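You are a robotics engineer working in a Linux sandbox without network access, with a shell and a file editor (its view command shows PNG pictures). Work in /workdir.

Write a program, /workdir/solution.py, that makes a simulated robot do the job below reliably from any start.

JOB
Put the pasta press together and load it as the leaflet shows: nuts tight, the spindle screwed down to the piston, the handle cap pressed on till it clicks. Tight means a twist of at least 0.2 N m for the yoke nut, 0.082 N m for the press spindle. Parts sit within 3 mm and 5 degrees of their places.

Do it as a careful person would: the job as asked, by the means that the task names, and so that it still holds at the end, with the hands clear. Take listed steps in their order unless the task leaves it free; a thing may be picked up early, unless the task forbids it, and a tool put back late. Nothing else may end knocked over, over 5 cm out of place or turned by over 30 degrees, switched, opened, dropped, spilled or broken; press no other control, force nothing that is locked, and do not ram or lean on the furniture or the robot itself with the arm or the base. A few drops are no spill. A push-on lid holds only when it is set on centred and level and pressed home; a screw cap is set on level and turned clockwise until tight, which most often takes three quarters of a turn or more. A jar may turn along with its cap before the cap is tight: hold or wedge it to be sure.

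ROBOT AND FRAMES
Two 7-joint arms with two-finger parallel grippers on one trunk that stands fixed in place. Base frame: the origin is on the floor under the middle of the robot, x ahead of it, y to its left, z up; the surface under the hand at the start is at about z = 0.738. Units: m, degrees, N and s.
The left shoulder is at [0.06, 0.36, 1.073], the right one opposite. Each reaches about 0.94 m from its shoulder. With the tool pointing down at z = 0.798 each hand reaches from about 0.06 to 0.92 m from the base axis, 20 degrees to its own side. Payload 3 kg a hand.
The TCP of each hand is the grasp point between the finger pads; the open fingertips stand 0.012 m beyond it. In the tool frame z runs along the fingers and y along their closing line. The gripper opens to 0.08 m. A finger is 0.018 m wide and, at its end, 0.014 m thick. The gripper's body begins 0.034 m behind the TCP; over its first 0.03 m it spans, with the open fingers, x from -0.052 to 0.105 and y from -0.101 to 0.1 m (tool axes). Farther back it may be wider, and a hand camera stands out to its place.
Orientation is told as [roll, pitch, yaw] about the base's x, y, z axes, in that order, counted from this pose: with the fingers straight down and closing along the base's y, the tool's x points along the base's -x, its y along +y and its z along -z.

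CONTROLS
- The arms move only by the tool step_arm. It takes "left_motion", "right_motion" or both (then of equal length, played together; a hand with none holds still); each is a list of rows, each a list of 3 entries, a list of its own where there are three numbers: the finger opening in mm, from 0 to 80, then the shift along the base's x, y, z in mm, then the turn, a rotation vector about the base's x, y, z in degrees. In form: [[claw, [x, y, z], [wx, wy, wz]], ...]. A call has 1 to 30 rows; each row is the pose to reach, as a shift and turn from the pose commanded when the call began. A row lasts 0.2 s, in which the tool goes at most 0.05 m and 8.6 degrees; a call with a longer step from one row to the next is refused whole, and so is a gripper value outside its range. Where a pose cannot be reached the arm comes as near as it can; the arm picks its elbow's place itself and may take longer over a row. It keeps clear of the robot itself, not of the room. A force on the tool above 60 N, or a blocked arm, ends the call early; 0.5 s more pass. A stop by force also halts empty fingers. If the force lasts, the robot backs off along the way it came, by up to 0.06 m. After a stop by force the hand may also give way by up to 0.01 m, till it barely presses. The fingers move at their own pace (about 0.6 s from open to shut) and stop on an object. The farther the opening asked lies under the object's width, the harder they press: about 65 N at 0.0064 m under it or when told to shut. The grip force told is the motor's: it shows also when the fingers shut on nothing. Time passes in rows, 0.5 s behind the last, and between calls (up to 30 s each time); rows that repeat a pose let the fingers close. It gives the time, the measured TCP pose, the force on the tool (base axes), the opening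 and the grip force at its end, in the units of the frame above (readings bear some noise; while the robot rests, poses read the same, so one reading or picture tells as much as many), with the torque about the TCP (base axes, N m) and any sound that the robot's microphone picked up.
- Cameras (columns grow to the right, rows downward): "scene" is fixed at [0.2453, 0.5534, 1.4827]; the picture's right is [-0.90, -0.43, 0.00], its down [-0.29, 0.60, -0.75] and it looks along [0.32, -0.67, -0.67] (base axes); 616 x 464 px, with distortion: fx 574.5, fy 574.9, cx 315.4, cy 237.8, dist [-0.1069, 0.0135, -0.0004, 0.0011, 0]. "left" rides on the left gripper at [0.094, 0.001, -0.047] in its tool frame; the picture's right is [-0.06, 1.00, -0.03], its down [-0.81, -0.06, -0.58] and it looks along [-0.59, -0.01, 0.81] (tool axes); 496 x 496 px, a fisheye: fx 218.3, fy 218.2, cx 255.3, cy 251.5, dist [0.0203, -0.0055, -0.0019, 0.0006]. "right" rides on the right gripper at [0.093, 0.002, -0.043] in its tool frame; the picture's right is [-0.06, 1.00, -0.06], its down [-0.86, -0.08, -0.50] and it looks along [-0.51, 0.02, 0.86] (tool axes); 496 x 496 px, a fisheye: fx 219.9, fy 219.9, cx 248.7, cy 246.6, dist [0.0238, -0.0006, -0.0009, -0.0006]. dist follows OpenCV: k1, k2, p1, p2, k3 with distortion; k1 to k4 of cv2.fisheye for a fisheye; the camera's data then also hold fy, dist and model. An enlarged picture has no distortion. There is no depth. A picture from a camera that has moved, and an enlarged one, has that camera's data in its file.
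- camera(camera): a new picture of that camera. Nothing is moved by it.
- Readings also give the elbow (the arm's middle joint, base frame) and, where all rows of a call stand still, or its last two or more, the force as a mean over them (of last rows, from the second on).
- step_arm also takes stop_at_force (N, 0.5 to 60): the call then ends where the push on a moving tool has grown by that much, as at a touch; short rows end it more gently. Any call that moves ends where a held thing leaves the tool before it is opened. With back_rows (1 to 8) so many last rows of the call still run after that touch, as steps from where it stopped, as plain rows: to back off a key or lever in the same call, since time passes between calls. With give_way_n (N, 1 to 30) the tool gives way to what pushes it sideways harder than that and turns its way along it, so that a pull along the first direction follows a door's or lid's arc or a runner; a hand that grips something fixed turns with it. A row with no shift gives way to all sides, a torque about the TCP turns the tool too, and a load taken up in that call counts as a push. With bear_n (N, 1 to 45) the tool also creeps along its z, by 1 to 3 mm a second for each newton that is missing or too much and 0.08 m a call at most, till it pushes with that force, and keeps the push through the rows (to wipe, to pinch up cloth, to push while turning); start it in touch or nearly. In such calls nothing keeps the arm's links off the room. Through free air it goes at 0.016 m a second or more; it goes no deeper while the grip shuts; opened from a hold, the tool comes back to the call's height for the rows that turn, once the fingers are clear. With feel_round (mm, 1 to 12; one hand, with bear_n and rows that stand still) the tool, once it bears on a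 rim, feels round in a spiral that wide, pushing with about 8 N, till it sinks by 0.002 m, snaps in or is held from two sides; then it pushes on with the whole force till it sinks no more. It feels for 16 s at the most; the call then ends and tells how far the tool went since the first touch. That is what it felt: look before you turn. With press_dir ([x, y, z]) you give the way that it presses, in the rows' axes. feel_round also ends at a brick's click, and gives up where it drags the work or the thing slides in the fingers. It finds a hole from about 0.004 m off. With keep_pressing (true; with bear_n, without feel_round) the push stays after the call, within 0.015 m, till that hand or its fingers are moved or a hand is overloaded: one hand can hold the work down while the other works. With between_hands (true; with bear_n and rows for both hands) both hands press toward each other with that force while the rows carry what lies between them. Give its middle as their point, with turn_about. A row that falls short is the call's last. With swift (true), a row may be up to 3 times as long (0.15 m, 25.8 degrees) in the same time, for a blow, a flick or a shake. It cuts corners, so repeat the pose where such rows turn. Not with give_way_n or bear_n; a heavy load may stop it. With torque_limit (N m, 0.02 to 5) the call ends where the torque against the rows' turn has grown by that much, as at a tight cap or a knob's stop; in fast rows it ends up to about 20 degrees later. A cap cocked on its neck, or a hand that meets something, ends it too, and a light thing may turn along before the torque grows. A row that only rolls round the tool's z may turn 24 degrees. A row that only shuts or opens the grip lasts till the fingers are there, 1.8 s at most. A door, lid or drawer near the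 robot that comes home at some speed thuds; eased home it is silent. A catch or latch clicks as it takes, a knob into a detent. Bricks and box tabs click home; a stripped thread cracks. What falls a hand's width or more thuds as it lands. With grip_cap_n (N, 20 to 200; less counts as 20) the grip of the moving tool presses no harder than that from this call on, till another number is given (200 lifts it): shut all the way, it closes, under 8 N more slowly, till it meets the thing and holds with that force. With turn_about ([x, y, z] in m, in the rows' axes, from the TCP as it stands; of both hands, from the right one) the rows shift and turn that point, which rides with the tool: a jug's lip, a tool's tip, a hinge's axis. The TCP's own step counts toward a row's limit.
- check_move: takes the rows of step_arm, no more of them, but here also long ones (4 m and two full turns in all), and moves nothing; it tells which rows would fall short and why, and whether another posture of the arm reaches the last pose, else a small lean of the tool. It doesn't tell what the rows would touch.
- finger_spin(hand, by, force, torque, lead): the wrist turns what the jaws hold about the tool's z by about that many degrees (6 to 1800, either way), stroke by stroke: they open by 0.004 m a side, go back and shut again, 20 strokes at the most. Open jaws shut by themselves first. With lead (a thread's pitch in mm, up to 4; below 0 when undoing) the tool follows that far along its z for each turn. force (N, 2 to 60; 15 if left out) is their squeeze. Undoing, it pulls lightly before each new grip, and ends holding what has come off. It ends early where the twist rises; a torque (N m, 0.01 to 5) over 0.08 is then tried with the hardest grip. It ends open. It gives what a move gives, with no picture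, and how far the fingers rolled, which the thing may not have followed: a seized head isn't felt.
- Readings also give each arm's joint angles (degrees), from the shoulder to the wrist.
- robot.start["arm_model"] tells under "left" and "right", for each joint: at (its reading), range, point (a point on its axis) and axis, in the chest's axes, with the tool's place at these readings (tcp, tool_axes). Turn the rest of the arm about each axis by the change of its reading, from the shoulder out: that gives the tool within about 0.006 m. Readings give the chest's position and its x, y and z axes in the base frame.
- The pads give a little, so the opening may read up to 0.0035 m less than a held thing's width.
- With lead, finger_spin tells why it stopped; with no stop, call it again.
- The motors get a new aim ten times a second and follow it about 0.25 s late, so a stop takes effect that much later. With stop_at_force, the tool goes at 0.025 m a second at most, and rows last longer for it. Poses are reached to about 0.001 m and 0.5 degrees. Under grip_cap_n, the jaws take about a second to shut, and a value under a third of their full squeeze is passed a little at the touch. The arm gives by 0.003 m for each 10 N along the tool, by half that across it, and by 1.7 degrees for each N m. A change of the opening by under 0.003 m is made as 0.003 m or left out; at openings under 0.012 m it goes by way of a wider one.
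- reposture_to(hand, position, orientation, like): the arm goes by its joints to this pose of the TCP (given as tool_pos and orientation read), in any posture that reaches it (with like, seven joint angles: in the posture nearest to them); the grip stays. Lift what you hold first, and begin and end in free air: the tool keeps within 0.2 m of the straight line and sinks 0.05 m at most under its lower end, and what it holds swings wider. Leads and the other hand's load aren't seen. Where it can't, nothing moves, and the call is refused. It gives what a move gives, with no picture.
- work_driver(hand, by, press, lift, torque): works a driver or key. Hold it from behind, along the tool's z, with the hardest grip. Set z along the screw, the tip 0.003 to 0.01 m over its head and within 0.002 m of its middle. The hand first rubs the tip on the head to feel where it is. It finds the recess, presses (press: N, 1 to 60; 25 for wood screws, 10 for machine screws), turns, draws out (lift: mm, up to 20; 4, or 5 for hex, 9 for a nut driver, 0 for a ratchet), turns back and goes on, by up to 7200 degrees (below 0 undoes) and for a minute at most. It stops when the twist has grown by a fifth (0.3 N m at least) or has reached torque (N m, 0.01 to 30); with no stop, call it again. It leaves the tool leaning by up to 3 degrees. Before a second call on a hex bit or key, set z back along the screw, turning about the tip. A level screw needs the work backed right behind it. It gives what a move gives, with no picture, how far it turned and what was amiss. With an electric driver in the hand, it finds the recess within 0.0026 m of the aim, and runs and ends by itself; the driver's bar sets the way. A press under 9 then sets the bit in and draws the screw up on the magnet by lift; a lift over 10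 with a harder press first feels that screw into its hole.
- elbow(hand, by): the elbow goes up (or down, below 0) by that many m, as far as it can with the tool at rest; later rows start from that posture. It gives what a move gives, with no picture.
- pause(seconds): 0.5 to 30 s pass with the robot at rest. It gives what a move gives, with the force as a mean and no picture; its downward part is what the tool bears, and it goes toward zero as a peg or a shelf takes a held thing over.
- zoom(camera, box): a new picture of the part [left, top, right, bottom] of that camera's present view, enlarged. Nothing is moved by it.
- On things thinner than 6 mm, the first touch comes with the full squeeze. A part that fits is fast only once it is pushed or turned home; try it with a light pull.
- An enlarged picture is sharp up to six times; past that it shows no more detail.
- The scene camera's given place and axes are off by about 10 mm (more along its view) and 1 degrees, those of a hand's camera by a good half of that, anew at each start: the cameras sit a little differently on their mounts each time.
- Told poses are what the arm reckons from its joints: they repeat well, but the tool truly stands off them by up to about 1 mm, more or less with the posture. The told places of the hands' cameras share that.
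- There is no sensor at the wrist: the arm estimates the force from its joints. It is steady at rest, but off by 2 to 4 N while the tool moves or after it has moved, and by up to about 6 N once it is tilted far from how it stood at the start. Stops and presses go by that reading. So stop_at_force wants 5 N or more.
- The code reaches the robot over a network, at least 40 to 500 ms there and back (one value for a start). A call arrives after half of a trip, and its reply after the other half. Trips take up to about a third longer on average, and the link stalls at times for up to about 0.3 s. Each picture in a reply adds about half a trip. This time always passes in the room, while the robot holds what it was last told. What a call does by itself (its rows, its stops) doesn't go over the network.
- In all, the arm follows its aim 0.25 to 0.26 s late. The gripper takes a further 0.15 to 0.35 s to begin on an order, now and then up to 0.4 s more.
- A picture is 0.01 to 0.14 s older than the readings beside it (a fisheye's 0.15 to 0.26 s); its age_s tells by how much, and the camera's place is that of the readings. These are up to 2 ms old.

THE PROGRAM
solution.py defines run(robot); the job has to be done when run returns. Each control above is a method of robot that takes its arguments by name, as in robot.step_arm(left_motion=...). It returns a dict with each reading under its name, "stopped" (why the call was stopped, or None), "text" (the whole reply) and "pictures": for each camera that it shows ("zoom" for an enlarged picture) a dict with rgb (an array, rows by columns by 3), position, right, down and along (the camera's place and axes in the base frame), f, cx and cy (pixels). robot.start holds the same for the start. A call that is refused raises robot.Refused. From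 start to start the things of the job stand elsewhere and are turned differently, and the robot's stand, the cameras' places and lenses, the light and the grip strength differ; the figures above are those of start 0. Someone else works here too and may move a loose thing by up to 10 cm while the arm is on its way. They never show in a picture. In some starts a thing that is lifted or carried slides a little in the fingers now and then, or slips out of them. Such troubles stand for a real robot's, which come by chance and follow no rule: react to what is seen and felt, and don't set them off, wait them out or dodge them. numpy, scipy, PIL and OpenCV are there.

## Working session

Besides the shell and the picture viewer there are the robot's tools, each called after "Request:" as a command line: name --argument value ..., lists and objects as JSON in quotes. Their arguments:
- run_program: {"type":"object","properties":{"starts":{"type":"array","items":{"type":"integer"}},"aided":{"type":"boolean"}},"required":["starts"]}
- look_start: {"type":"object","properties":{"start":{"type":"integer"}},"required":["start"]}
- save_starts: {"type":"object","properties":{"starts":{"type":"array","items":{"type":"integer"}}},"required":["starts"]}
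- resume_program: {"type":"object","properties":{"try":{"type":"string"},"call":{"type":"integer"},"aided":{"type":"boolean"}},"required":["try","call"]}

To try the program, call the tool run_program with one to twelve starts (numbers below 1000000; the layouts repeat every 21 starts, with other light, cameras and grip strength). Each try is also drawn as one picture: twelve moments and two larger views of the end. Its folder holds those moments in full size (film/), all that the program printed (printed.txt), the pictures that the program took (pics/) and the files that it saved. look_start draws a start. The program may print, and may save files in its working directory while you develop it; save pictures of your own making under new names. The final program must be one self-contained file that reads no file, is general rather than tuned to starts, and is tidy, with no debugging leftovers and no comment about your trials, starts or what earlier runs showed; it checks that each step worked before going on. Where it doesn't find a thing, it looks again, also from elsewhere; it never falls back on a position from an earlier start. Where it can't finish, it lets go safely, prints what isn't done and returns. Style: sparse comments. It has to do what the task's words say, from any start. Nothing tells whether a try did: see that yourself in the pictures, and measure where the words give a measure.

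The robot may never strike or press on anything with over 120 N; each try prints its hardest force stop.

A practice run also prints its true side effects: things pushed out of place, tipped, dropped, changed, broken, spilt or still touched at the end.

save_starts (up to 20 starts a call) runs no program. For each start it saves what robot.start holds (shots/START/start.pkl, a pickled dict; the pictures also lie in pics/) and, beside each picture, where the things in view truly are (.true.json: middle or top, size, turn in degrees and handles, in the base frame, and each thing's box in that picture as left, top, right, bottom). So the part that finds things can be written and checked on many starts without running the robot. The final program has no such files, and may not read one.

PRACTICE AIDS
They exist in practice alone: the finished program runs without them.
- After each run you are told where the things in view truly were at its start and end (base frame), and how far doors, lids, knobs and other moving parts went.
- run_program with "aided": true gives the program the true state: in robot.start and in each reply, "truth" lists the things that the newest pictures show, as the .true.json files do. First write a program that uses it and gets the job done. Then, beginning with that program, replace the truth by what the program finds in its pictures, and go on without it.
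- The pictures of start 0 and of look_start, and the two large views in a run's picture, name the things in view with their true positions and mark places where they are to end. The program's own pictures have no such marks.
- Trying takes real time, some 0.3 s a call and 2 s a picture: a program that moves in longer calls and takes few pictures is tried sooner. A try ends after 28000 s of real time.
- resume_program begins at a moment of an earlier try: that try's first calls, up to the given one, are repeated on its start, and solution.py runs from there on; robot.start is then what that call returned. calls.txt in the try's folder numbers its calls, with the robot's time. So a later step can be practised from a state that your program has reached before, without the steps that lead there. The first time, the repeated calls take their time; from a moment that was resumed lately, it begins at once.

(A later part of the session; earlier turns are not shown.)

```bash
cd /workdir && cat src/c_shapes.py src/d_find.py
```

```text
# ---------------------------------------------------------------- shapes (mm, before scaling)

def ring(radius, z, x=0):
    """Edge samples as rows of point and tangent."""
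    a = np.linspace(0, 2 * np.pi, int(np.clip(3 * radius, 12, 56)), endpoint=False)
    return np.column_stack([x + radius * np.cos(a), radius * np.sin(a), 0 * a + z, -np.sin(a), np.cos(a), 0 * a])


def line(start, end, step=4):
    start, end = np.array(start, float), np.array(end, float)
    count = max(5, int(np.linalg.norm(end - start) / step))
    points = start + (np.arange(count)[:, None] + 0.5) / count * (end - start)
    return np.column_stack([points, np.tile(unit(end - start), (count, 1))])


def frame(length, width, z, x=0, step=4):
    corners = [(x + a * length / 2, b * width / 2, z) for a, b in ((1, 1), (-1, 1), (-1, -1), (1, -1))]
    return np.vstack([line(corners[k - 1], corners[k], step) for k in range(4)])


def uprights(width, low, high):
    return np.vstack([line((a, b, low), (a, b, high), 2) for a in (-width / 2, width / 2) for b in (-width / 2, width / 2)])


class Solid:
    """A box, or a cylinder along one of the axes."""

    def __init__(self, low, high, axis=None):
        self.middle, self.half = np.add(high, low) / 2, np.subtract(high, low) / 2
        self.axis = axis
        self.across = [k for k in range(3) if k != axis]

    def blocks(self, eye, points):
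        origin, ray = eye - self.middle, points - eye + 1e-9
        half = self.half - 0.3
        ends = np.stack([(-half - origin) / ray, (half - origin) / ray])
        enter, leave = ends.min(axis=0).max(axis=-1), ends.max(axis=0).min(axis=-1)
        if self.axis is not None:
            o, d = origin[self.across], ray[..., self.across]
            square = (d * d).sum(axis=-1)
            nearest = -(d @ o) / square
            inside = nearest ** 2 - (o @ o - half[self.across[0]] ** 2) / square
            spread = np.sign(inside) * np.sqrt(np.abs(inside))
            enter, leave = np.maximum(enter, nearest - spread), np.minimum(leave, nearest + spread)
        return np.maximum(enter, 0) < np.minimum(leave, 1)

    def distance(self, points, beneath):
        """How far points are from the solid and, if beneath, from the space under it."""
        offset = points - self.middle
        above = np.maximum((offset[..., 2] if beneath else np.abs(offset[..., 2])) - self.half[2], 0)
        if self.axis == 2:
            return np.hypot(np.maximum(np.hypot(offset[..., 0], offset[..., 1]) - self.half[0], 0), above)
        x, y = (np.maximum(np.abs(offset[..., k]) - self.half[k], 0) for k in (0, 1))
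        return np.sqrt(x * x + y * y + above * above)

    def flanks(self, eye):
        """The two lines along which a cylinder's side meets the background."""
        if self.axis is None or self.half[self.axis] < 2:
            return []
        along, radius = np.eye(3)[self.axis], self.half[self.across[0]]
        toward = (eye - self.middle) * (1 - along)
        cosine = radius / max(np.linalg.norm(toward), 1e-9)
        if cosine > 0.6:
            return []
        toward, extent = unit(toward), along * self.half
        feet = [self.middle + radius * (cosine * toward + side * np.sqrt(1 - cosine ** 2) * np.cross(along, toward))
                for side in (1, -1)]
        return [line(p - extent, p + extent, 3) for p in feet]


def drum(radius, low, high, x=0):
    return Solid((x - radius, -radius, low), (x + radius, radius, high), 2)


def bar(radius, start, end, z):
    return Solid((start, -radius, z - radius), (end, radius, z + radius), 0)


def block(length, width, low, high, x=0):
    return Solid((x - length / 2, -width / 2, low), (x + length / 2, width / 2, high))


class Shape:
    def __init__(self, solids, edges):
        self.solids, self.edges = solids, np.vstack(edges)
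        self.height = max(s.middle[2] + s.half[2] for s in solids)
        self.radius = max(abs(s.middle[0]) + s.half[0] for s in solids)
        self.breadth = max(s.half[1] for s in solids)
        self.long = self.radius > self.breadth


ROD_X, DECK, ROD_TOP, BOARD = 60, 80, 244, 11.5
SHAPES = {
    'stand': Shape([block(159, 79, 68, DECK - 0.4), block(12, 64, 8, 68, -72), block(12, 64, 8, 68, 72),
                    block(43, 99, 0, 7.6, -88), block(43, 99, 0, 7.6, 88),
                    drum(4, DECK, ROD_TOP - 2, -ROD_X), drum(4, DECK, ROD_TOP - 2, ROD_X)],
                   [frame(159, 79, DECK - 0.4), ring(25.2, DECK), frame(43, 99, 7.6, -88, 6), frame(43, 99, 7.6, 88, 6),
                    ring(3, ROD_TOP, -ROD_X), ring(3, ROD_TOP, ROD_X)]),
    'rods': Shape([drum(4, 220, ROD_TOP - 2, x) for x in (-ROD_X, ROD_X)], [ring(3, ROD_TOP, x) for x in (-ROD_X, ROD_X)]),
    'board': Shape([block(170, 60, 0, BOARD), block(146, 24, BOARD, 41)], [frame(170, 60, BOARD)]),
    'die': Shape([drum(24, 0, 15), drum(23, 15, 16)], [ring(23, 16), ring(24, 15), ring(24, 0.5)]),
    'barrel': Shape([drum(29, 0, 16), drum(25, 20, 100)], [ring(25, 100), ring(21, 99), ring(29, 16), ring(29, 0)]),
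    'dough': Shape([drum(19, 3, 67), drum(16, 67, 70)], [ring(19, 67), ring(16, 70), ring(19, 3)]),
    'piston': Shape([drum(20.5, 1.5, 36.5), drum(19, 36.5, 38)], [ring(20.5, 36.5), ring(20.5, 1.5)]),
    'pillar': Shape([drum(9, 0, 132)], [ring(9, 132), ring(5.5, 132), ring(9, 0)]),
    'yoke': Shape([block(155.4, 35.4, 0, 15.8), drum(15, 16, 26)],
                  [frame(155.4, 35.4, 15.7), frame(155.4, 35.4, 0.3), ring(15, 26), ring(9.5, 26),
                   ring(4.5, 16, -ROD_X), ring(4.5, 16, ROD_X)]),
    'nut': Shape([drum(14.8, 0, 16)], [ring(14.7, 16), ring(4.6, 16), ring(14.8, 0)]),
    'spindle': Shape([drum(6, 0, 16), drum(7.7, 16, 80), drum(13.8, 80, 98), block(12, 12, 98, 113), drum(3, 114, 123)],
                     [ring(13.8, 98), ring(13.8, 80), ring(6, 0.5), ring(2.2, 123),
                      frame(12, 12, 113, step=2), frame(12, 12, 98, step=2), uprights(12, 98, 113)]),
    'handle': Shape([drum(16, 0, 16), bar(5, -30, -16, 8), bar(5, 16, 30, 8), bar(8, -79, -31, 8), bar(8, 31, 79, 8)],
                    [ring(16, 16), ring(16, 0), frame(15, 15, 16, step=2)]),
    'cap': Shape([drum(11, 0, 15), drum(7, 19, 20)], [ring(11, 15), ring(11, 0), ring(7, 20)]),
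}


class Thing:
    """A shape somewhere in the room; pos is the middle of its foot."""

    def __init__(self, kind, scale, pos, axes=None):
        self.kind, self.shape, self.scale = kind, SHAPES[kind], scale
        self.pos, self.axes = np.array(pos, float), np.eye(3) if axes is None else axes
        self.score = 0.0

    def moved(self, pos, axes=None):
        return Thing(self.kind, self.scale, pos, self.axes if axes is None else axes)

    def world(self, points):
        return self.pos + (np.asarray(points) * self.scale) @ self.axes.T

    def local(self, points):
        return (points - self.pos) @ self.axes / self.scale

    @property
    def yaw(self):
        return heading(self.axes[:, 0])

    @property
    def middle(self):
        return self.world([0, 0, self.shape.height / 2])

    @property
    def rim(self):
        """Points all round the thing."""
        flanks = [s.middle + s.half * (x, y, 0) for s in self.shape.solids if s.axis == 0 for x in (-1, 0, 1) for y in (-1, 1)]
        return self.world(np.vstack([self.shape.edges[::3, :3], *flanks]))

    @property
    def reach(self):
        return np.hypot(self.shape.radius, self.shape.height / 2) * self.scale

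    def distance(self, points, beneath=True):
        points = self.local(points)
        return self.scale * np.min([s.distance(points, beneath) for s in self.shape.solids], axis=0)

    def hides(self, eye, points):
        eye, points = self.local(eye), self.local(points)
        return np.any([s.blocks(eye, points) for s in self.shape.solids], axis=0)

    def outline(self, view, others=()):
        """Points and tangents of the edges that the view should show."""
        eye = self.local(view.pos)
        edges = np.vstack([self.shape.edges] + [f for s in self.shape.solids for f in s.flanks(eye)])
        points, tangents = self.world(edges[:, :3]), edges[:, 3:] @ self.axes.T
        shown = view.sees(points, past_fingers=False)
        for thing in (self, *others):
            shown &= ~thing.hides(view.pos, points)
        return points[shown], tangents[shown]


# ---------------------------------------------------------------- fitting shapes to edges

def shift(direction, spread=30.0):
    """A way in which a fit may move a thing: shift, turn and growth per mm, and the expected mm."""
    return np.r_[np.asarray(direction) * MM, 0, 0, 0, 0, spread]


def swing(axis, lever, spread=30.0):
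    return np.r_[0, 0, 0, np.asarray(axis) / lever, 0, spread]


SLIDE = [shift([1, 0, 0]), shift([0, 1, 0])]
GROW = np.r_[0, 0, 0, 0, 0, 0, 1 / 150, 30.0]


def edge_evidence(thing, view, ways, pivot, reach, others):
    """Per outline point: how each way moves it across its edge, and the edges found beside it (mm)."""
    points, tangents = thing.outline(view, others)
    if len(points) < 6:
        return None
    sight = unit(points - view.pos)
    across = np.cross(tangents, sight)
    weight, across = np.linalg.norm(across, axis=1), unit(across)
    px = view.project(points)
    per_mm = view.project(points + across * MM) - px
    along = unit(view.project(points + tangents * MM) - px)
    pixel = 1 / np.median(np.linalg.norm(per_mm, axis=1))
    offsets = np.linspace(-1, 1, 49) * (1.5 * reach + 2 * pixel)
    spacing = offsets[1] - offsets[0]
    sigma = round(2 * np.clip(max(0.2, spacing) / pixel, 0.9, 3)) / 2
    spots = px[:, None] + per_mm[:, None] * offsets[:, None]
    gx, gy = (view.sample(g, spots) for g in view.gradient(sigma))
    ax, ay = along[:, 0, None, None], along[:, 1, None, None]
    step, skew = (np.linalg.norm(g, axis=2) / np.sqrt(3) for g in (gx * ay - gy * ax, gx * ax + gy * ay))
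    before, here, after = step[:, :-2], step[:, 1:-1], step[:, 2:]
    strength = np.maximum(here - skew[:, 1:-1] - 0.01, 0) / (here + 0.06) * ((here >= before) & (here > after))
    found = offsets[1:-1] + spacing * peak_offset(before, here, after)
    lever = points - pivot
    rates = across @ ways[:, :3].T + np.cross(lever, across) @ ways[:, 3:6].T + np.outer((lever * across).sum(axis=1), ways[:, 6])
    best = np.argsort(-strength, axis=1)[:, :5]
    return (rates / MM, np.take_along_axis(found, best, 1), np.take_along_axis(strength, best, 1),
            weight, np.full(len(points), max(0.25, 0.6 * pixel)))


def fit(thing, views, ways, reach, others=(), pivot=None):
    """The thing moved onto the edges within reach (mm) of it; its score is the share of outline found."""
    ways = np.array(ways)
    total = np.zeros(len(ways))
    stiffness = 4 / ways[:, 7] ** 2
    thing = thing.moved(thing.pos)
    for search, span in enumerate([r for r in (reach, reach / 3, reach / 9) if r > 1.2] + [1.0]):
        centre = thing.pos if pivot is None else pivot
        evidence = [e for v in views if (e := edge_evidence(thing, v, ways, centre, span, others))]
        if not evidence:
            return thing
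        rates, found, strength, weight, sharpness = (np.concatenate(e) for e in zip(*evidence))

        def support(x, width):
            return strength * np.exp(-0.5 * ((found - (rates @ x)[:, None]) / np.maximum(width, sharpness)[:, None]) ** 2)

        x = np.zeros(len(ways))
        if search == 0:
            wide = ways[:, 7] > span / 3
            ticks = np.linspace(-span, span, (9, 9, 9, 7, 5, 3, 3)[wide.sum()])
            x = np.array(max(itertools.product(*(ticks if w else [0.0] for w in wide)),
                             key=lambda t: weight @ support(np.array(t), (ticks[1] - ticks[0]) / 2).max(axis=1)))
        for width in span * np.geomspace(0.3, 0.12, 8):
            pull = support(x, width)
            share = pull.sum(axis=1) + 1e-9
            trust = weight * share / (share + 0.1) * (0.25 / sharpness) ** 2
            x = np.linalg.solve((rates.T * trust) @ rates + np.diag(stiffness),
                                (rates.T * trust) @ ((pull * found).sum(axis=1) / share) - stiffness * total)
        total += x
        change = x @ ways
        spin = turn(np.degrees(change[3:6]))
        thing = Thing(thing.kind, thing.scale * (1 + change[6]),
                      centre + change[:3] + spin @ (thing.pos - centre), spin @ thing.axes)
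    thing.score = float(weight @ support(x, 0.4).max(axis=1) / (weight.sum() + 5))
    return thing


# ---------------------------------------------------------------- finding things

def spots(radius, z):
    return ring(radius, z)[::max(1, int(radius / 4)), :3]


ON_BOARD = ('pillar', 'spindle')
Look = namedtuple('Look', 'outline spots tint fit')
LOOKS = {
    'stand': Look([frame(159, 79, DECK, step=2), ring(25.2, DECK)], None, None, 0.4),
    'board': Look([frame(170, 60, BOARD, step=2)], None, None, 0.4),
    'die': Look([ring(23.5, 15.5)], spots(20.5, 16), (0.45, -0.45, -0.62), 0.5),
    'barrel': Look([ring(25, 100), ring(21, 100)], spots(25.5, 60), (0.16, -0.38, -0.5), 0.35),
    'dough': Look([ring(18.5, 68)], spots(9, 70), (0.23, -0.8, -0.3), 0.4),
    'piston': Look([ring(20, 37)], spots(10, 38), (0, 0, 0.17), 0.4),
    'pillar': Look([ring(9, 132), ring(5, 132)], np.vstack([spots(9.5, 50), spots(9.5, 100)]), (0, 0, -0.3), 0.33),
    'yoke': Look([frame(155.4, 35.4, 15.7, step=2)], frame(80, 24, 16, step=30)[:, :3], (0.8, 0, -0.75), 0.5),
    'nut': Look([ring(14.7, 16)], spots(10.5, 16), (0, 0.05, -1.05), 0.48),
    'spindle': Look([ring(13.8, 98)], spots(14.3, 89), (0, 0, -0.32), 0.24),
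    'handle': Look([frame(48, 16, 8, -55, 2), frame(48, 16, 8, 55, 2)],
                   np.vstack([line((k * 38, 0, 16.3), (k * 74, 0, 16.3))[:, :3] for k in (-1, 1)]), (0.28, -0.3, -0.43), 0.38),
    'cap': Look([ring(11, 15)], spots(3, 20), (0, 0.05, -1.0), 0.48),
}


def edge_field(views, grid, z, others=()):
    """The edge direction (as a doubled angle) on which the views agree at each cell of a level."""
    points = grid.points(z).astype(np.float32)
    field, seen = np.zeros((2, *grid.shape), np.float32), np.full(grid.shape, 0.7, np.float32)
    for view in views:
        level = blur(np.log(view.sample(view.rgb, view.project(points)).astype(np.float32) + 20), 0.8)
        gx, gy = (cv2.Sobel(level, cv2.CV_32F, 1 - k, k, scale=0.3) for k in (1, 0))
        xx, yy, xy = (np.einsum('ijk,ijk->ij', a, b) / 3 for a, b in ((gx, gx), (gy, gy), (gx, gy)))
        sparse = points[2::4, 2::4]
        sight = view.pos - sparse
        detail = view.sees(sparse) * np.clip(0.16 * sight[..., 2] / np.linalg.norm(sight, axis=-1) ** 3, 0, 1)
        for other in others:
            near = (detail > 0) & (np.linalg.norm(sparse - other.middle, axis=-1) < 1.3 * other.reach)
            detail[near] *= ~other.hides(view.pos, sparse[near])
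        weight = cv2.resize(detail.astype(np.float32), grid.shape[::-1])
        field += np.stack([xx - yy, 2 * xy]) * (weight / (xx + yy + 0.006))
        seen += weight
    return field / seen


def candidates(kind, scale, foot, field, grid, count):
    """The places where the kind's level outline fits the edge field best."""
    edges = np.vstack(LOOKS[kind].outline)
    half = int(np.linalg.norm(edges[:, :2], axis=1).max() * scale / grid.step) + 4
    best, yaws = np.full(grid.shape, -1.0), np.zeros(grid.shape)
    for yaw in range(0, 180, 3) if SHAPES[kind].long else [0]:
        cells = np.rint(edges[:, :3] @ yawed(yaw).T * scale / grid.step).astype(int) + half
        doubled = 2 * (np.arctan2(edges[:, 4], edges[:, 3]) + np.radians(yaw + 90))
        score = 0
        for layer, part in zip(field, (np.cos(doubled), np.sin(doubled))):
            stamp = np.zeros((2 * half + 1,) * 2, np.float32)
            np.add.at(stamp, (cells[:, 0], cells[:, 1]), part / len(edges))
            score = score + cv2.filter2D(layer, -1, blur(stamp, 0.6), borderType=cv2.BORDER_CONSTANT)
        yaws[score > best] = yaw
        best = np.maximum(best, score)
    peaks = np.argwhere(best == ndimage.maximum_filter(best, int(16 * MM / grid.step)))
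    found = []
    for i, j in sorted(peaks, key=lambda p: -best[p[0], p[1]])[:count]:
        found.append(Thing(kind, scale, grid.place((i, j), foot), yawed(yaws[i, j])))
        found[-1].score = best[i, j]
    return found


def tint_of(thing, views, table, others=()):
    """Log red, blue and brightness of a thing against those of the table round it."""
    points = thing.world(LOOKS[thing.kind].spots)
    around = Grid(thing.pos - 0.1, thing.pos + 0.1, 0.01).points(table).reshape(-1, 3)
    tints = []
    for view in views:
        shown, bare = view.sees(points, past_fingers=False), view.sees(around)
        for other in (thing, *others):
            shown &= ~other.hides(view.pos, points)
        if shown.any() and bare.sum() > 20:
            own, ground = (np.log(view.sample(view.rgb, view.project(p)[None])[0] + 8.0)
                           @ np.array([[1, 0, 1 / 3], [-1, -1, 1 / 3], [0, 1, 1 / 3]]) for p in (points[shown], around[bare]))
            ground = ground[ground[:, 2] + ground[:, 1] >= np.median(ground[:, 2] + ground[:, 1])]
            tints.append(own - np.median(ground, axis=0))
    return np.median(np.vstack(tints), axis=0) if tints else np.zeros(3)


def best_views(thing, views, others=(), count=8):
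    showing = [v for v in views if v.sees(thing.middle) and not any(o.hides(v.pos, thing.middle) for o in others)]
    return sorted(showing, key=lambda v: np.linalg.norm(v.pos - thing.middle) / v.focal[0])[:count]


def level_ways(thing):
    """The ways in which a thing can move on a level surface so that it shows."""
    return SLIDE + ([swing(UP, 80)] if thing.shape.long else [])


def likeness(thing, views, table, others):
    """About 1 for a fitted thing with the outline and the colour of its kind."""
    look = LOOKS[thing.kind]
    colourful = np.hypot(*look.tint[:2])
    spread = (0.07 + 0.2 * look.tint[0], 0.08 + 0.5 * colourful, 0.35)
    return thing.score / look.fit * np.exp(-0.15 * (((tint_of(thing, views, table, others) - look.tint) / spread) ** 2).sum())


def spot_stand(views, table):
    """Roughly where the largest red patch is."""
    grid = Grid((0.45, -0.5), (0.85, 0.6), 4 * MM)
    points = grid.points(table + 0.07)
    votes, seen = 0, 0.3
    for view in views:
        rgb = view.sample(view.rgb, view.project(points)).astype(np.float32) + 5
        shown = view.sees(points, past_fingers=False)
        redness = np.log(rgb[..., 0] / rgb[..., 1])
        votes, seen = votes + shown * (redness > np.median(redness) + 0.45), seen + shown
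    score = ndimage.uniform_filter(votes / seen, (22, 40))
    return grid.place(np.unravel_index(score.argmax(), score.shape), table)


def find_stand(views, near, table):
    grid = Grid(near - 0.25, near + 0.25, 2 * MM)
    field = edge_field(views, grid, table + 0.97 * DECK * MM)
    stand = max((candidates('stand', size * MM, table, field, grid, 1)[0] for size in np.arange(0.88, 1.07, 0.03)),
                key=lambda thing: thing.score)
    return fit(stand, best_views(stand, views, count=12), level_ways(stand) + [GROW], 3)


def around(stand):
    return Grid(stand.pos - [0.38, 0.52, 0], stand.pos + [0.3, 0.52, 0], 1.5 * MM)


def find_board(views, near, table, known):
    grid, scale = Grid(near - 0.15, near + 0.15, 1.5 * MM), known[0].scale
    boards = candidates('board', scale, table, edge_field(views, grid, table + BOARD * scale, known), grid, 8)
    return max(boards, key=lambda board: board.score - 3 * apart(board.pos, near))


def find_parts(kinds, views, grid, table, known):
    """As many parts of the listed kinds as the views show, apart from the known things."""
    scale, fields, scored = known[0].scale, {}, []
    for kind, foot in itertools.product(sorted(set(kinds)), (0, BOARD)):
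        if foot and kind not in ON_BOARD:
            continue
        height = foot + LOOKS[kind].outline[0][0, 2]
        level = round(height / 4)
        if level not in fields:
            fields[level] = edge_field(views, grid, table + height * scale, known[:1])
        for thing in candidates(kind, scale, table + foot * scale, fields[level], grid, 12):
            showing = best_views(thing, views, known)
            thing = fit(thing, showing, level_ways(thing), 3, known)
            if len(showing) > 1:
                scored.append((likeness(thing, showing, table, known), thing))
    wanted, found = list(kinds), []
    for score, thing in sorted(scored, key=lambda pair: -pair[0]):
        taken = any(o.distance(thing.pos + 9 * MM * UP, beneath=False) < 5 * MM for o in known + found if o.kind != 'board')
        if score > 0.5 and thing.kind in wanted and not taken:
            wanted.remove(thing.kind)
            thing.score = score
            found.append(thing)
    return found


def square_of(spindle, views):
    """The spindle, turned as its square drive shows."""
    turned = [spindle.moved(spindle.pos, spindle.axes @ yawed(yaw)) for yaw in range(0, 90, 5)]
    return max((fit(thing, views, [swing(thing.axes[:, 2], 8, 1)], 1) for thing in turned), key=lambda thing: thing.score)


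def relief(views, grid, table):
    """Per cell the height at which the views agree on its pattern, else -1."""
    greys = [blur(np.log(v.rgb.mean(axis=2, dtype=np.float32) + 20), 1.0) for v in views]
    best, heights = np.full(grid.shape, 0.35), np.full(grid.shape, -1.0)
    for height in np.arange(0, 0.27, 5 * MM):
        points = grid.points(table + height)
        total = power = count = 0
        for view, grey in zip(views, greys):
            level = view.sample(grey, view.project(points))
            slope = np.stack([cv2.Sobel(level, cv2.CV_32F, 1 - k, k, scale=0.3) for k in (0, 1)])
            shown = cv2.resize(view.sees(points[::4, ::4]).astype(np.float32), grid.shape[::-1]) > 0.9
            slope *= shown / np.sqrt((slope ** 2).sum(axis=0) + 0.006)
            total, power, count = total + slope, power + (slope ** 2).sum(axis=0), count + shown
        score = blur((total ** 2).sum(axis=0) - power, 1.2) / (
            blur(power * np.maximum(count - 1, 0), 1.2) + 0.1 * count * (count - 1) + 4)
        heights[score > best] = height
        best = np.maximum(best, score)
    for low in (0.1, 0.05):
        patches, _ = ndimage.label(heights > low)
        heights[(patches > 0) & (np.bincount(patches.ravel())[patches] < 40)] = -1
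    return heights
```

```bash
cd /workdir && cat src/e_body.py src/f_plan.py
```

```text
# ---------------------------------------------------------------- reach and clearance

class Bench:
    """The table and all that is on it."""

    def __init__(self, table, stand, board, parts):
        self.table, self.stand, self.board, self.parts = table, stand, board, parts
        self.grid = Grid((0.28, stand.pos[1] - 0.65), (1.12, stand.pos[1] + 0.65), 4 * MM)
        self.clutter = self.bare = None

    @property
    def things(self):
        return [self.stand, self.board, *self.parts]

    def without(self, *gone, added=()):
        bench = copy.copy(self)
        bench.parts = [p for p in self.parts if p not in gone] + list(added)
        return bench

    def leaflet(self, floor, heights):
        """Heights of the plane that leans behind the stand, of which the pictures show only a band."""
        x, y = np.moveaxis(floor[..., :2] - self.stand.pos[:2], -1, 0)
        band = (heights > 20 * MM) & (x > 0.12) & (np.abs(y) < 0.4)
        if band.sum() < 50:
            return np.full(heights.shape, -1.0)
        terms = np.column_stack([np.ones(band.sum()), y[band], heights[band]])
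        plane = np.array([np.median(x[band] - 0.5 * heights[band]), -np.tan(np.radians(self.stand.yaw - 90)), 0.5])
        for soft in (10 * MM, 3 * MM):
            plane = least_squares(lambda p: terms @ p - x[band], plane, loss='cauchy', f_scale=soft).x
        left, right = np.percentile(y[band][np.abs(terms @ plane - x[band]) < 5 * MM], (99.5, 0.5))
        return np.where((y < left + 0.02) & (y > right - 0.02), (x - plane[0] - plane[1] * y) / max(plane[2], 0.1), -1)

    def map_clutter(self, heights):
        """Notes the bare table, and the distance from whatever is no part of the press."""
        floor = self.grid.points(self.table)
        leaflet = self.leaflet(floor, heights)
        gap = np.min([thing.distance(floor) for thing in self.things], axis=0)
        shaded = (gap < 40 * MM) | (np.linalg.norm(floor - self.stand.pos, axis=-1) < 0.27)
        heights[(shaded & (heights < 45 * MM)) | (gap < 16 * MM) | (self.stand.distance(floor) < 40 * MM)] = 0
        bare = ndimage.binary_fill_holes(ndimage.binary_closing(heights == 0, iterations=12))
        self.bare = ndimage.binary_erosion(bare, iterations=8)
        heights = np.where(leaflet > -0.12, leaflet, heights)
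        heights[heights < 12 * MM] = -1
        self.clutter = ndimage.distance_transform_edt(np.minimum(heights, 0.29)[..., None] < np.arange(0, 0.4, 6 * MM),
                                                      sampling=(4 * MM, 4 * MM, 6 * MM)).astype(np.float32)

    def room(self, points, radii=0.0, beneath=True, enough=50 * MM):
        """How much room balls have."""
        level = np.clip(np.rint((points[..., 2] - self.table) / (6 * MM)).astype(int), 0, self.clutter.shape[2] - 1)
        radii = np.broadcast_to(radii, level.shape)
        room = np.minimum(self.clutter[(*self.grid.cell(points), level)] + 4 * MM - radii, enough)
        for thing in self.things:
            offset = points - thing.middle
            near = np.einsum('...k,...k', offset, offset) < (1.1 * thing.reach + radii + room) ** 2
            if near.any():
                room[near] = np.minimum(room[near], thing.distance(points[near], beneath) - radii[near])
        return room


def balls(start, end, count, radius):
    return np.column_stack([np.linspace(start, end, count), np.full(count, radius)]) * MM


ARM_SPAN = 0.7135
PALM = np.vstack([balls((x, -91, -46), (x, 91, -46), 14, 14) for x in (-7, 7)]
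                 + [balls((-41, y, -58), (-41, y, -82), 3, 14) for y in (-8, 8)]
                 + [balls((x, 45, -125), (x, 67, -122), 2, 24) for x in (-13, 13)]
                 + [balls((0, -80, -66), (0, 80, -66), 10, 26), balls((0, -77, -88), (0, 77, -88), 9, 30),
                    balls((30, 0, -103), (85, 0, -76), 7, 10), balls((0, 0, -128), (0, 0, -248), 6, 46)])
WRIST = np.vstack([balls((0, -9, 0), (0, 85, 0), 6, 54), balls((30, 0, 0), (58, 0, 0), 2, 54)])
FOREARM = np.vstack([balls((-40, 88, 0), (-140, 70, 0), 5, 44), balls((-175, 35, 0), (-215, 5, 0), 2, 62),
                     balls((-260, 0, 0), (-340, 0, 0), 3, 64)])


def hand_balls(arm, opening):
    """Balls that fill the hand; the first six are the fingers."""
    y = opening / MM / 2
    camera = arm.bracket[0] / MM - 14 * arm.bracket[1][:, 2]
    fingers = [(0, side * (y + out), z, radius) for side in (1, -1) for out, z, radius in ((7, 2, 9), (7, -8, 9), (14, -22, 13))]
    return np.vstack([np.array(fingers) * MM, PALM, balls(camera - (0, 9, 0), camera + (0, 9, 0), 2, 24)])


def placed(ball_rows, origins, axes):
    return origins[..., None, :] + ball_rows[:, :3] @ np.swapaxes(axes, -1, -2)


def dot(a, b):
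    return (a * b).sum(axis=-1, keepdims=True)


def arm_frames(arm, pos, axes):
    """The wrist's middle and the axes of wrist and forearm, elbow up, for stacks of tool poses."""
    pointing = axes[..., 2]
    flange = pos - 0.207 * pointing
    forearm = (flange - arm.shoulder) * [1, 1, 0]
    radial = unit(forearm - pointing * dot(forearm, pointing))
    for _ in range(4):
        outward = unit(forearm - pointing * dot(forearm, pointing) + radial * np.maximum(0.35 - dot(forearm, radial), 0))
        wrist = flange - 0.088 * outward
        line_out = wrist - arm.shoulder
        span = np.linalg.norm(line_out, axis=-1, keepdims=True)
        bend = np.arccos(np.clip((span ** 2 + 0.3928 ** 2 - 0.3266 ** 2) / (2 * 0.3928 * span), -1, 1)) + 0.21
        forearm = unit(line_out) * np.cos(bend) - unit(np.cross(line_out, np.cross(UP, line_out))) * np.sin(bend)
    hinge = np.cross(outward, pointing)
    return wrist, *(np.stack([x, -arm.sign * hinge, np.cross(x, hinge)], axis=-1) for x in (outward, forearm))


def stretch(arm, pos, axes):
    return np.linalg.norm(arm_frames(arm, pos, axes)[0] - arm.shoulder, axis=-1)


def within_reach(arm, pos, axes):
    """The position drawn in toward the shoulder as far as the arm's length asks."""
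    inward = unit(at_height(arm.shoulder - pos, 0))
    for _ in range(4):
        pos = pos + inward * max(0.0, stretch(arm, pos, axes) - ARM_SPAN - 1.5 * MM)
    return pos


def underside(arm, axes, opening):
    """How far the hand's lowest point lies under the TCP."""
    hand = hand_balls(arm, opening)
    return (hand[:, 3] - hand[:, :3] @ axes[2]).max()


def body_room(bench, arm, pos, axes, opening):
    """The room of each ball of hand, wrist and forearm, for stacks of tool poses."""
    wrist, wrist_axes, forearm_axes = arm_frames(arm, pos, axes)
    bodies = ((hand_balls(arm, opening), pos, axes), (WRIST, wrist, wrist_axes), (FOREARM, wrist, forearm_axes))
    return bench.room(np.concatenate([placed(*body) for body in bodies], axis=1),
                      np.concatenate([body[0][:, 3] for body in bodies]))


def pose_costs(bench, arm, pos, axes, opening, rise):
    """How awkward each pose is, with the way up from it; infinite where it cannot be used."""
    wrist, wrist_axes, forearm_axes = arm_frames(arm, pos, axes)
    span = np.maximum(np.linalg.norm(wrist - arm.shoulder, axis=1), stretch(arm, pos + rise * UP, axes))
    back = np.einsum('ni,nij->nj', -axes[:, :, 0], wrist_axes)
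    roll = np.abs(wrap(45 - np.degrees(np.arctan2(back[:, 1], back[:, 0]))))
    flex = dot(wrist_axes[:, :, 0], forearm_axes[:, :, 0])[:, 0]
    costs = (50 * np.maximum(span - 0.67, 0) + np.maximum(roll - 110, 0) / 12 + roll / 300 + 8 * np.maximum(0.3 - flex, 0))
    usable = (span < ARM_SPAN) & (np.linalg.norm((wrist - arm.shoulder)[:, :2], axis=1) > 0.24) & (roll < 142) & (flex > -0.3)
    costs[~usable] = np.inf
    if usable.any():
        room = body_room(bench, arm, pos[usable], axes[usable], opening) / MM
        fingers, rest = room[:, :6].min(axis=1), room[:, 6:].min(axis=1)
        costs[usable] += np.where((fingers > 1) & (rest > 4), 12 / np.maximum(fingers + 2, 1) + 80 / np.maximum(rest, 1), np.inf)
    return costs


# ---------------------------------------------------------------- planning

# Per kind: the width between the jaws, and how far over the foot the fingertips end.
GRIPS = {'die': (48, 7), 'barrel': (50, 76), 'dough': (38, 50), 'piston': (41, 23.5), 'pillar': (18, 112),
         'yoke': (36, 3), 'nut': (30, 4), 'spindle': (28, 81), 'handle': (24, 3), 'cap': (22, 4)}
# In the leaflet's order: what the part goes on to, where along the stand, the foot's height on entering, when let go
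# and when home, and how much higher it may be let go.
Step = namedtuple('Step', 'kind guide x entry down home slack', defaults=[2.5])
STEPS = [Step('die', 'stand', 0, DECK, 74, 74),
         Step('barrel', 'stand', 0, 92, DECK, DECK),
         Step('dough', 'barrel', 0, 180, 135, 90, 10),
         Step('piston', 'barrel', 0, 180, 160.5, 160, 14),
         Step('pillar', 'rods', -ROD_X, ROD_TOP, 92, DECK, 30),
         Step('pillar', 'rods', ROD_X, ROD_TOP, 92, DECK, 30),
         Step('yoke', 'rods', 0, ROD_TOP, 212, 212),
         Step('nut', 'rods', -ROD_X, ROD_TOP, 238, 230.5),
         Step('nut', 'rods', ROD_X, ROD_TOP, 238, 230.5),
         Step('spindle', 'yoke', 0, 238, 224, 198.5),
         Step('handle', 'spindle', 0, 322, 296.5, 296.5),
         Step('cap', 'handle', 0, 322, 314, 312.5)]
SCREWED = ('nut', 'spindle')
AWKWARD, REGRIP = 25, 35
Route = namedtuple('Route', 'cost hold taken put')
NO_ROUTE = Route(np.inf, None, None, None)


def symmetric_axes(thing, step):
    """The thing's axes, turned by the angles that make no difference."""
    return turn(np.outer(thing.yaw + np.arange(0, 360, 180 if thing.shape.long else step), UP))


class Hold:
    """A way to hold a part: the tool tilted about its closing line, at a site along the part."""

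    def __init__(self, arm, kind, scale, tilt=0, site=0):
        self.arm, self.kind, self.tilt, self.site = arm, kind, tilt, site
        width, tips = GRIPS[kind]
        self.width = (16 if kind == 'handle' and site else width) * scale
        self.opening = self.width + 16 * MM
        lean = np.radians(abs(tilt))
        self.point = np.array([site * scale, 0, tips * scale + (12 * np.cos(lean) + 9 * np.sin(lean)) * MM])
        self.axes = turn([0, tilt, 0]) @ FINGERS_DOWN
        if tips < 10 or kind == 'spindle':
            self.point[:2] -= 7 * MM * self.axes[:2, 2]
        self.cost = abs(tilt) / 3 + bool(tilt) + (site / 25) ** 2

    def pose(self, foot, part_axes):
        return foot + part_axes @ self.point, part_axes @ self.axes

    def costs(self, bench, foot, choices, rise):
        return pose_costs(bench, self.arm, *self.pose(foot, choices), self.opening, rise)

    def easiest(self, bench, thing, rise=40 * MM, step=5):
        """The least cost of holding the thing where it is, and its axes that go with that."""
        choices = symmetric_axes(thing, step)
        costs = self.costs(bench, thing.pos, choices, rise)
        return costs.min(), choices[costs.argmin()]


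@functools.cache
def holds(arms, kind, scale, tilts=range(-40, 41, 5)):
    """The ways to hold a part that keep the hand off the table, the plainest first."""
    sites = {'yoke': (0, 45, -45), 'handle': (0, 45, -45, 68, -68)}
    ways = [Hold(arm, kind, scale, tilt, site) for arm in arms for tilt in tilts for site in sites.get(kind, [0])]
    return sorted((h for h in ways if h.point[2] - underside(h.arm, h.axes, h.opening) > 3.5 * MM), key=lambda h: h.cost)


def seated(stand, step, height):
    return Thing(step.kind, stand.scale, stand.world([step.x, 0, height]), stand.axes)


def mounting(bench, step):
    """A function that tells what it costs to mount a part with a given hold, and with which axes."""
    goal = seated(bench.stand, step, step.down)
    rise = (step.entry - step.down + 12) * goal.scale
    goals = [(0, goal)]
    if step.kind == 'handle':
        square = next(part for part in bench.parts if part.kind == 'spindle')
        goals = [(extra, goal.moved(goal.pos, yawed(extra) @ square.axes)) for extra in (0, 90)]

    @functools.cache
    def cost(hold):
        if hold.site or (hold.tilt and step.kind in SCREWED):
            return np.inf, None
        if step.kind not in SCREWED:
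            ways = [(extra, *hold.easiest(bench, there, rise)) for extra, there in goals]
            return min(((extra + least, axes) for extra, least, axes in ways), key=first)
        choices = symmetric_axes(goal, 10)
        costs = hold.costs(bench, goal.pos, choices, rise)
        swept = np.max([np.roll(costs, k) for k in range(-6, 7)], axis=0)
        return swept.min(), choices[swept.argmin()]
    return cost


def way_out(bench, part):
    """The shortest level shift that frees a part from under the stand, or None."""
    rim = part.rim
    if bench.stand.distance(rim).min() > 3 * MM:
        return np.zeros(3)
    ways = turn(np.outer(part.yaw + np.arange(0, 360, 30), UP))[:, :, 0]
    least = min(3 * MM, bench.room(rim, beneath=False).min() - 0.5 * MM)
    for length in np.arange(5, 160, 5) * MM:
        ways = [w for w in ways if bench.room(rim + w * length, beneath=False).min() > least]
        for way in ways:
            if bench.stand.distance(rim + way * length).min() > 6 * MM:
                return way * length
    return None


def route(bench, ways, part, use=None, step=5):
    """The cheapest way to pick a part up and, without letting go, to use it."""
    best = NO_ROUTE
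    for hold in ways if way_out(bench, part) is not None else ():
        if hold.cost < best.cost:
            cost, taken = hold.easiest(bench, part, step=step)
            if hold.cost + cost < best.cost:
                more, put = use(hold) if use else (0, None)
                best = min(best, Route(hold.cost + cost + more, hold, taken, put), key=first)
    return best


def free_spots(bench, part):
    """Places on the bare table where the part could stand for a while, the handiest first."""
    middle = at_height((0.52, bench.stand.pos[1] / 2), bench.table)
    spots = Grid(middle - (0.14, 0.36, 0), middle + (0.16, 0.36, 0), 0.02).points(bench.table).reshape(-1, 3)
    ranked = []
    for yaw in range(0, 180, 30) if part.shape.long else [0]:
        rim = spots[:, None] + part.moved(np.zeros(3), yawed(yaw)).rim[::2]
        room = bench.room(rim, enough=0.11).min(axis=1) * bench.bare[bench.grid.cell(rim)].all(axis=1)
        ranked += [(0.2 * apart(s, middle) - r, part.moved(s, yawed(yaw))) for s, r in zip(spots, room) if r > 20 * MM]
    chosen = []
    for _, there in sorted(ranked, key=first):
        if all(apart(there.pos, c.pos) > 0.05 or abs(there.yaw - c.yaw) > 40 for c in chosen):
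            chosen.append(there)
            yield there


def relay(bench, later, ways, part, use, held=None):
    """A route to a free spot from which the part can later be taken on, and that spot."""
    picks = [Route(0, held, None, None)] if held else sorted((route(bench, [h], part) for h in ways), key=first)[:4]
    best = (np.inf, NO_ROUTE, None)
    for rank, there in enumerate(itertools.islice(free_spots(bench, part), 40)):
        if picks[0].cost + rank / 2 + 8 >= best[0]:
            break
        onward = route(later, ways, there, use, step=15).cost + rank / 2
        for pick in picks:
            if pick.cost + onward < best[0]:
                cost, put = pick.hold.easiest(bench, there)
                best = min(best, (pick.cost + cost + onward, pick._replace(cost=pick.cost + cost + onward, put=put), there), key=first)
    return best[1:]


# A push on a part: at which site along it, in which direction against its axis, and how far.
Push = namedtuple('Push', 'site angle length')
Stroke = namedtuple('Stroke', 'cost start way axes')
LEANS = [np.zeros(3)] + [yawed(k) @ (angle, 0, 0) for angle in (4, 9, 16, 25) for k in range(0, 360, 45)]


def pushes_on(part):
    if not part.shape.long:
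        return [Push(0, angle, length * MM) for length in (34, 14) for angle in range(0, 360, 20)]
    return ([Push(0, angle, length * MM) for length in (34, 14) for angle in range(0, 360, 90)]
            + [Push(site, angle, 22 * MM) for site in (62, -62) for angle in (90, 270)])


def pushed(part, push, share=1.0):
    """Where a push leaves the part; pushed off its middle, it swings about its other end."""
    way = yawed(part.yaw + push.angle) @ (push.length * share, 0, 0)
    if not push.site:
        return part.moved(part.pos + way)
    pivot = part.world([-push.site, 0, 0])
    spin = yawed(heading(part.pos + way / 2 - pivot) - heading(part.pos - pivot))
    return part.moved(pivot + spin @ (part.pos - pivot), spin @ part.axes)


def first_touch(part, push, shaft, table):
    """Where the foot of a pillar with this axis is when it meets the part."""
    ahead, radius = yawed(part.yaw + push.angle)[:, 0], 9 * part.scale
    across = part.shape.long and push.angle % 180
    extent = (8 if part.kind == 'handle' and push.site else GRIPS[part.kind][0] / 2) if across else part.shape.radius
    extent += max(0.0, shaft @ ahead / shaft[2]) * part.shape.solids[0].half[2] * 2
    foot = part.world([push.site, 0, 0]) - ahead * (extent * part.scale + radius)
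    return at_height(foot, table + 3.5 * MM + radius * np.hypot(*shaft[:2]))


def plan_stroke(bench, hold, part, push):
    """How a held pillar can make a push."""
    ahead = yawed(part.yaw + push.angle)[:, 0]
    way = ahead * push.length
    best = Stroke(30, None, way, None)
    room = bench.room(np.array([pushed(part, push, share).rim for share in (0, 0.3, 0.6, 0.9, 1.1)]), beneath=False).min(axis=1)
    clear = room[1:].min() >= min(5 * MM, room[0] - 0.2 * MM) and bench.bare[bench.grid.cell(part.pos + way)]
    for lean in LEANS if clear else ():
        lean = yawed(heading(ahead)) @ lean
        shaft = turn(lean) @ UP
        overhang = max(0.0, shaft @ ahead) * part.shape.height / part.shape.radius
        cost = np.linalg.norm(lean) / 3 + 20 * overhang + 0.02 / max(room[-1], 5 * MM)
        if cost + 3 >= best.cost or (overhang > 0.1 and part.shape.height > 30):
            continue
        start = first_touch(part, push, shaft, bench.table)
        feet = np.array([start - 5 * MM * ahead, start + way, start + way / 2])
        tight = bench.room(feet[:, None] + np.arange(0, 0.2, 0.008)[:, None] * shaft, 9 * part.scale, beneath=False).min() / MM
        choices = turn(lean) @ turn(np.outer(np.arange(0, 360, 15), UP))
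        costs = np.full(len(choices), cost + 10 / tight if tight > 2 else np.inf)
        for foot in (feet[0], feet[1], feet[0] + 0.09 * shaft):
            left = costs < best.cost
            if left.any():
                costs[left] += hold.costs(bench, foot, choices[left], 0) / 3
        for k in np.flatnonzero(costs < best.cost):
            pos, axes = hold.pose(start, choices[k])
            costs[k] += 6 * bench.stand.hides(pos + axes @ hold.arm.bracket[0], part.rim).mean()
        best = min(best, Stroke(costs.min(), start, way, choices[costs.argmin()]), key=first)
    return best if best.start is not None else best._replace(cost=np.inf)


def can_grip(bench, arms, part):
    choices = symmetric_axes(part, 15)
    for arm in arms:
        ways = holds((arm,), part.kind, part.scale, (0, 10, -10, 20, -20, 32, -32))
        pos, axes = (np.concatenate(stack) for stack in zip(*(hold.pose(part.pos, choices) for hold in ways)))
        costs = pose_costs(bench, arm, pos, axes, ways[0].opening, 40 * MM) + np.repeat([h.cost for h in ways], len(choices))
        if costs.min() < AWKWARD - 3:
            return way_out(bench, part) is not None
    return False


def plan_raking(bench, arms, part, rakes, budget):
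    """Holds of a pillar and pushes that bring a part to where it can be gripped; rakes tells what each hold costs."""
    order = itertools.count()
    queue, reached = [], set()

    def note(plans, here, push):
        sideways = abs(bench.stand.local(pushed(here, push).pos)[0])
        guess = min(plans.values(), key=first)[0] + 0.7 * max(0, 160 - sideways)
        heapq.heappush(queue, (guess, next(order), plans, here, push))

    for push in pushes_on(part):
        note({hold: (cost, []) for hold, cost in rakes.items()}, part, push)
    while queue and budget:
        plans, here, push = heapq.heappop(queue)[2:]
        there = pushed(here, push)
        cell = (*np.rint((there.pos - part.pos)[:2] / (13 * MM)), round(there.yaw / 9))
        if cell in reached:
            continue
        budget -= 1
        least, cheapest = min(plans.values(), key=first)
        onward = {}
        for hold, plan in plans.items():
            cost, strokes = min(plan, (least + REGRIP, cheapest), key=first)
            onward[hold] = (cost + 8 + plan_stroke(bench, hold, here, push).cost, strokes + [(hold, push)])
        least, cheapest = min(onward.values(), key=first)
        if least < np.inf:
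            if can_grip(bench, arms, there):
                return cheapest
            reached.add(cell)
            for push in pushes_on(there):
                note(onward, there, push)
    return None


def raking_works(bench, arms, part, plan):
    for hold, push in plan:
        if plan_stroke(bench, hold, part, push).cost == np.inf:
            return False
        part = pushed(part, push)
    return can_grip(bench, arms, part)


def hindrances(bench, arms, part, plan, movable):
    """Those of the movable parts that have to go before a part can be raked out and gripped."""
    gone = list(movable)
    for other in sorted(movable, key=lambda o: -apart(o.pos, part.pos)):
        rest = [o for o in gone if o is not other]
        if raking_works(bench.without(*rest), arms, part, plan):
            gone = rest
    return gone
```

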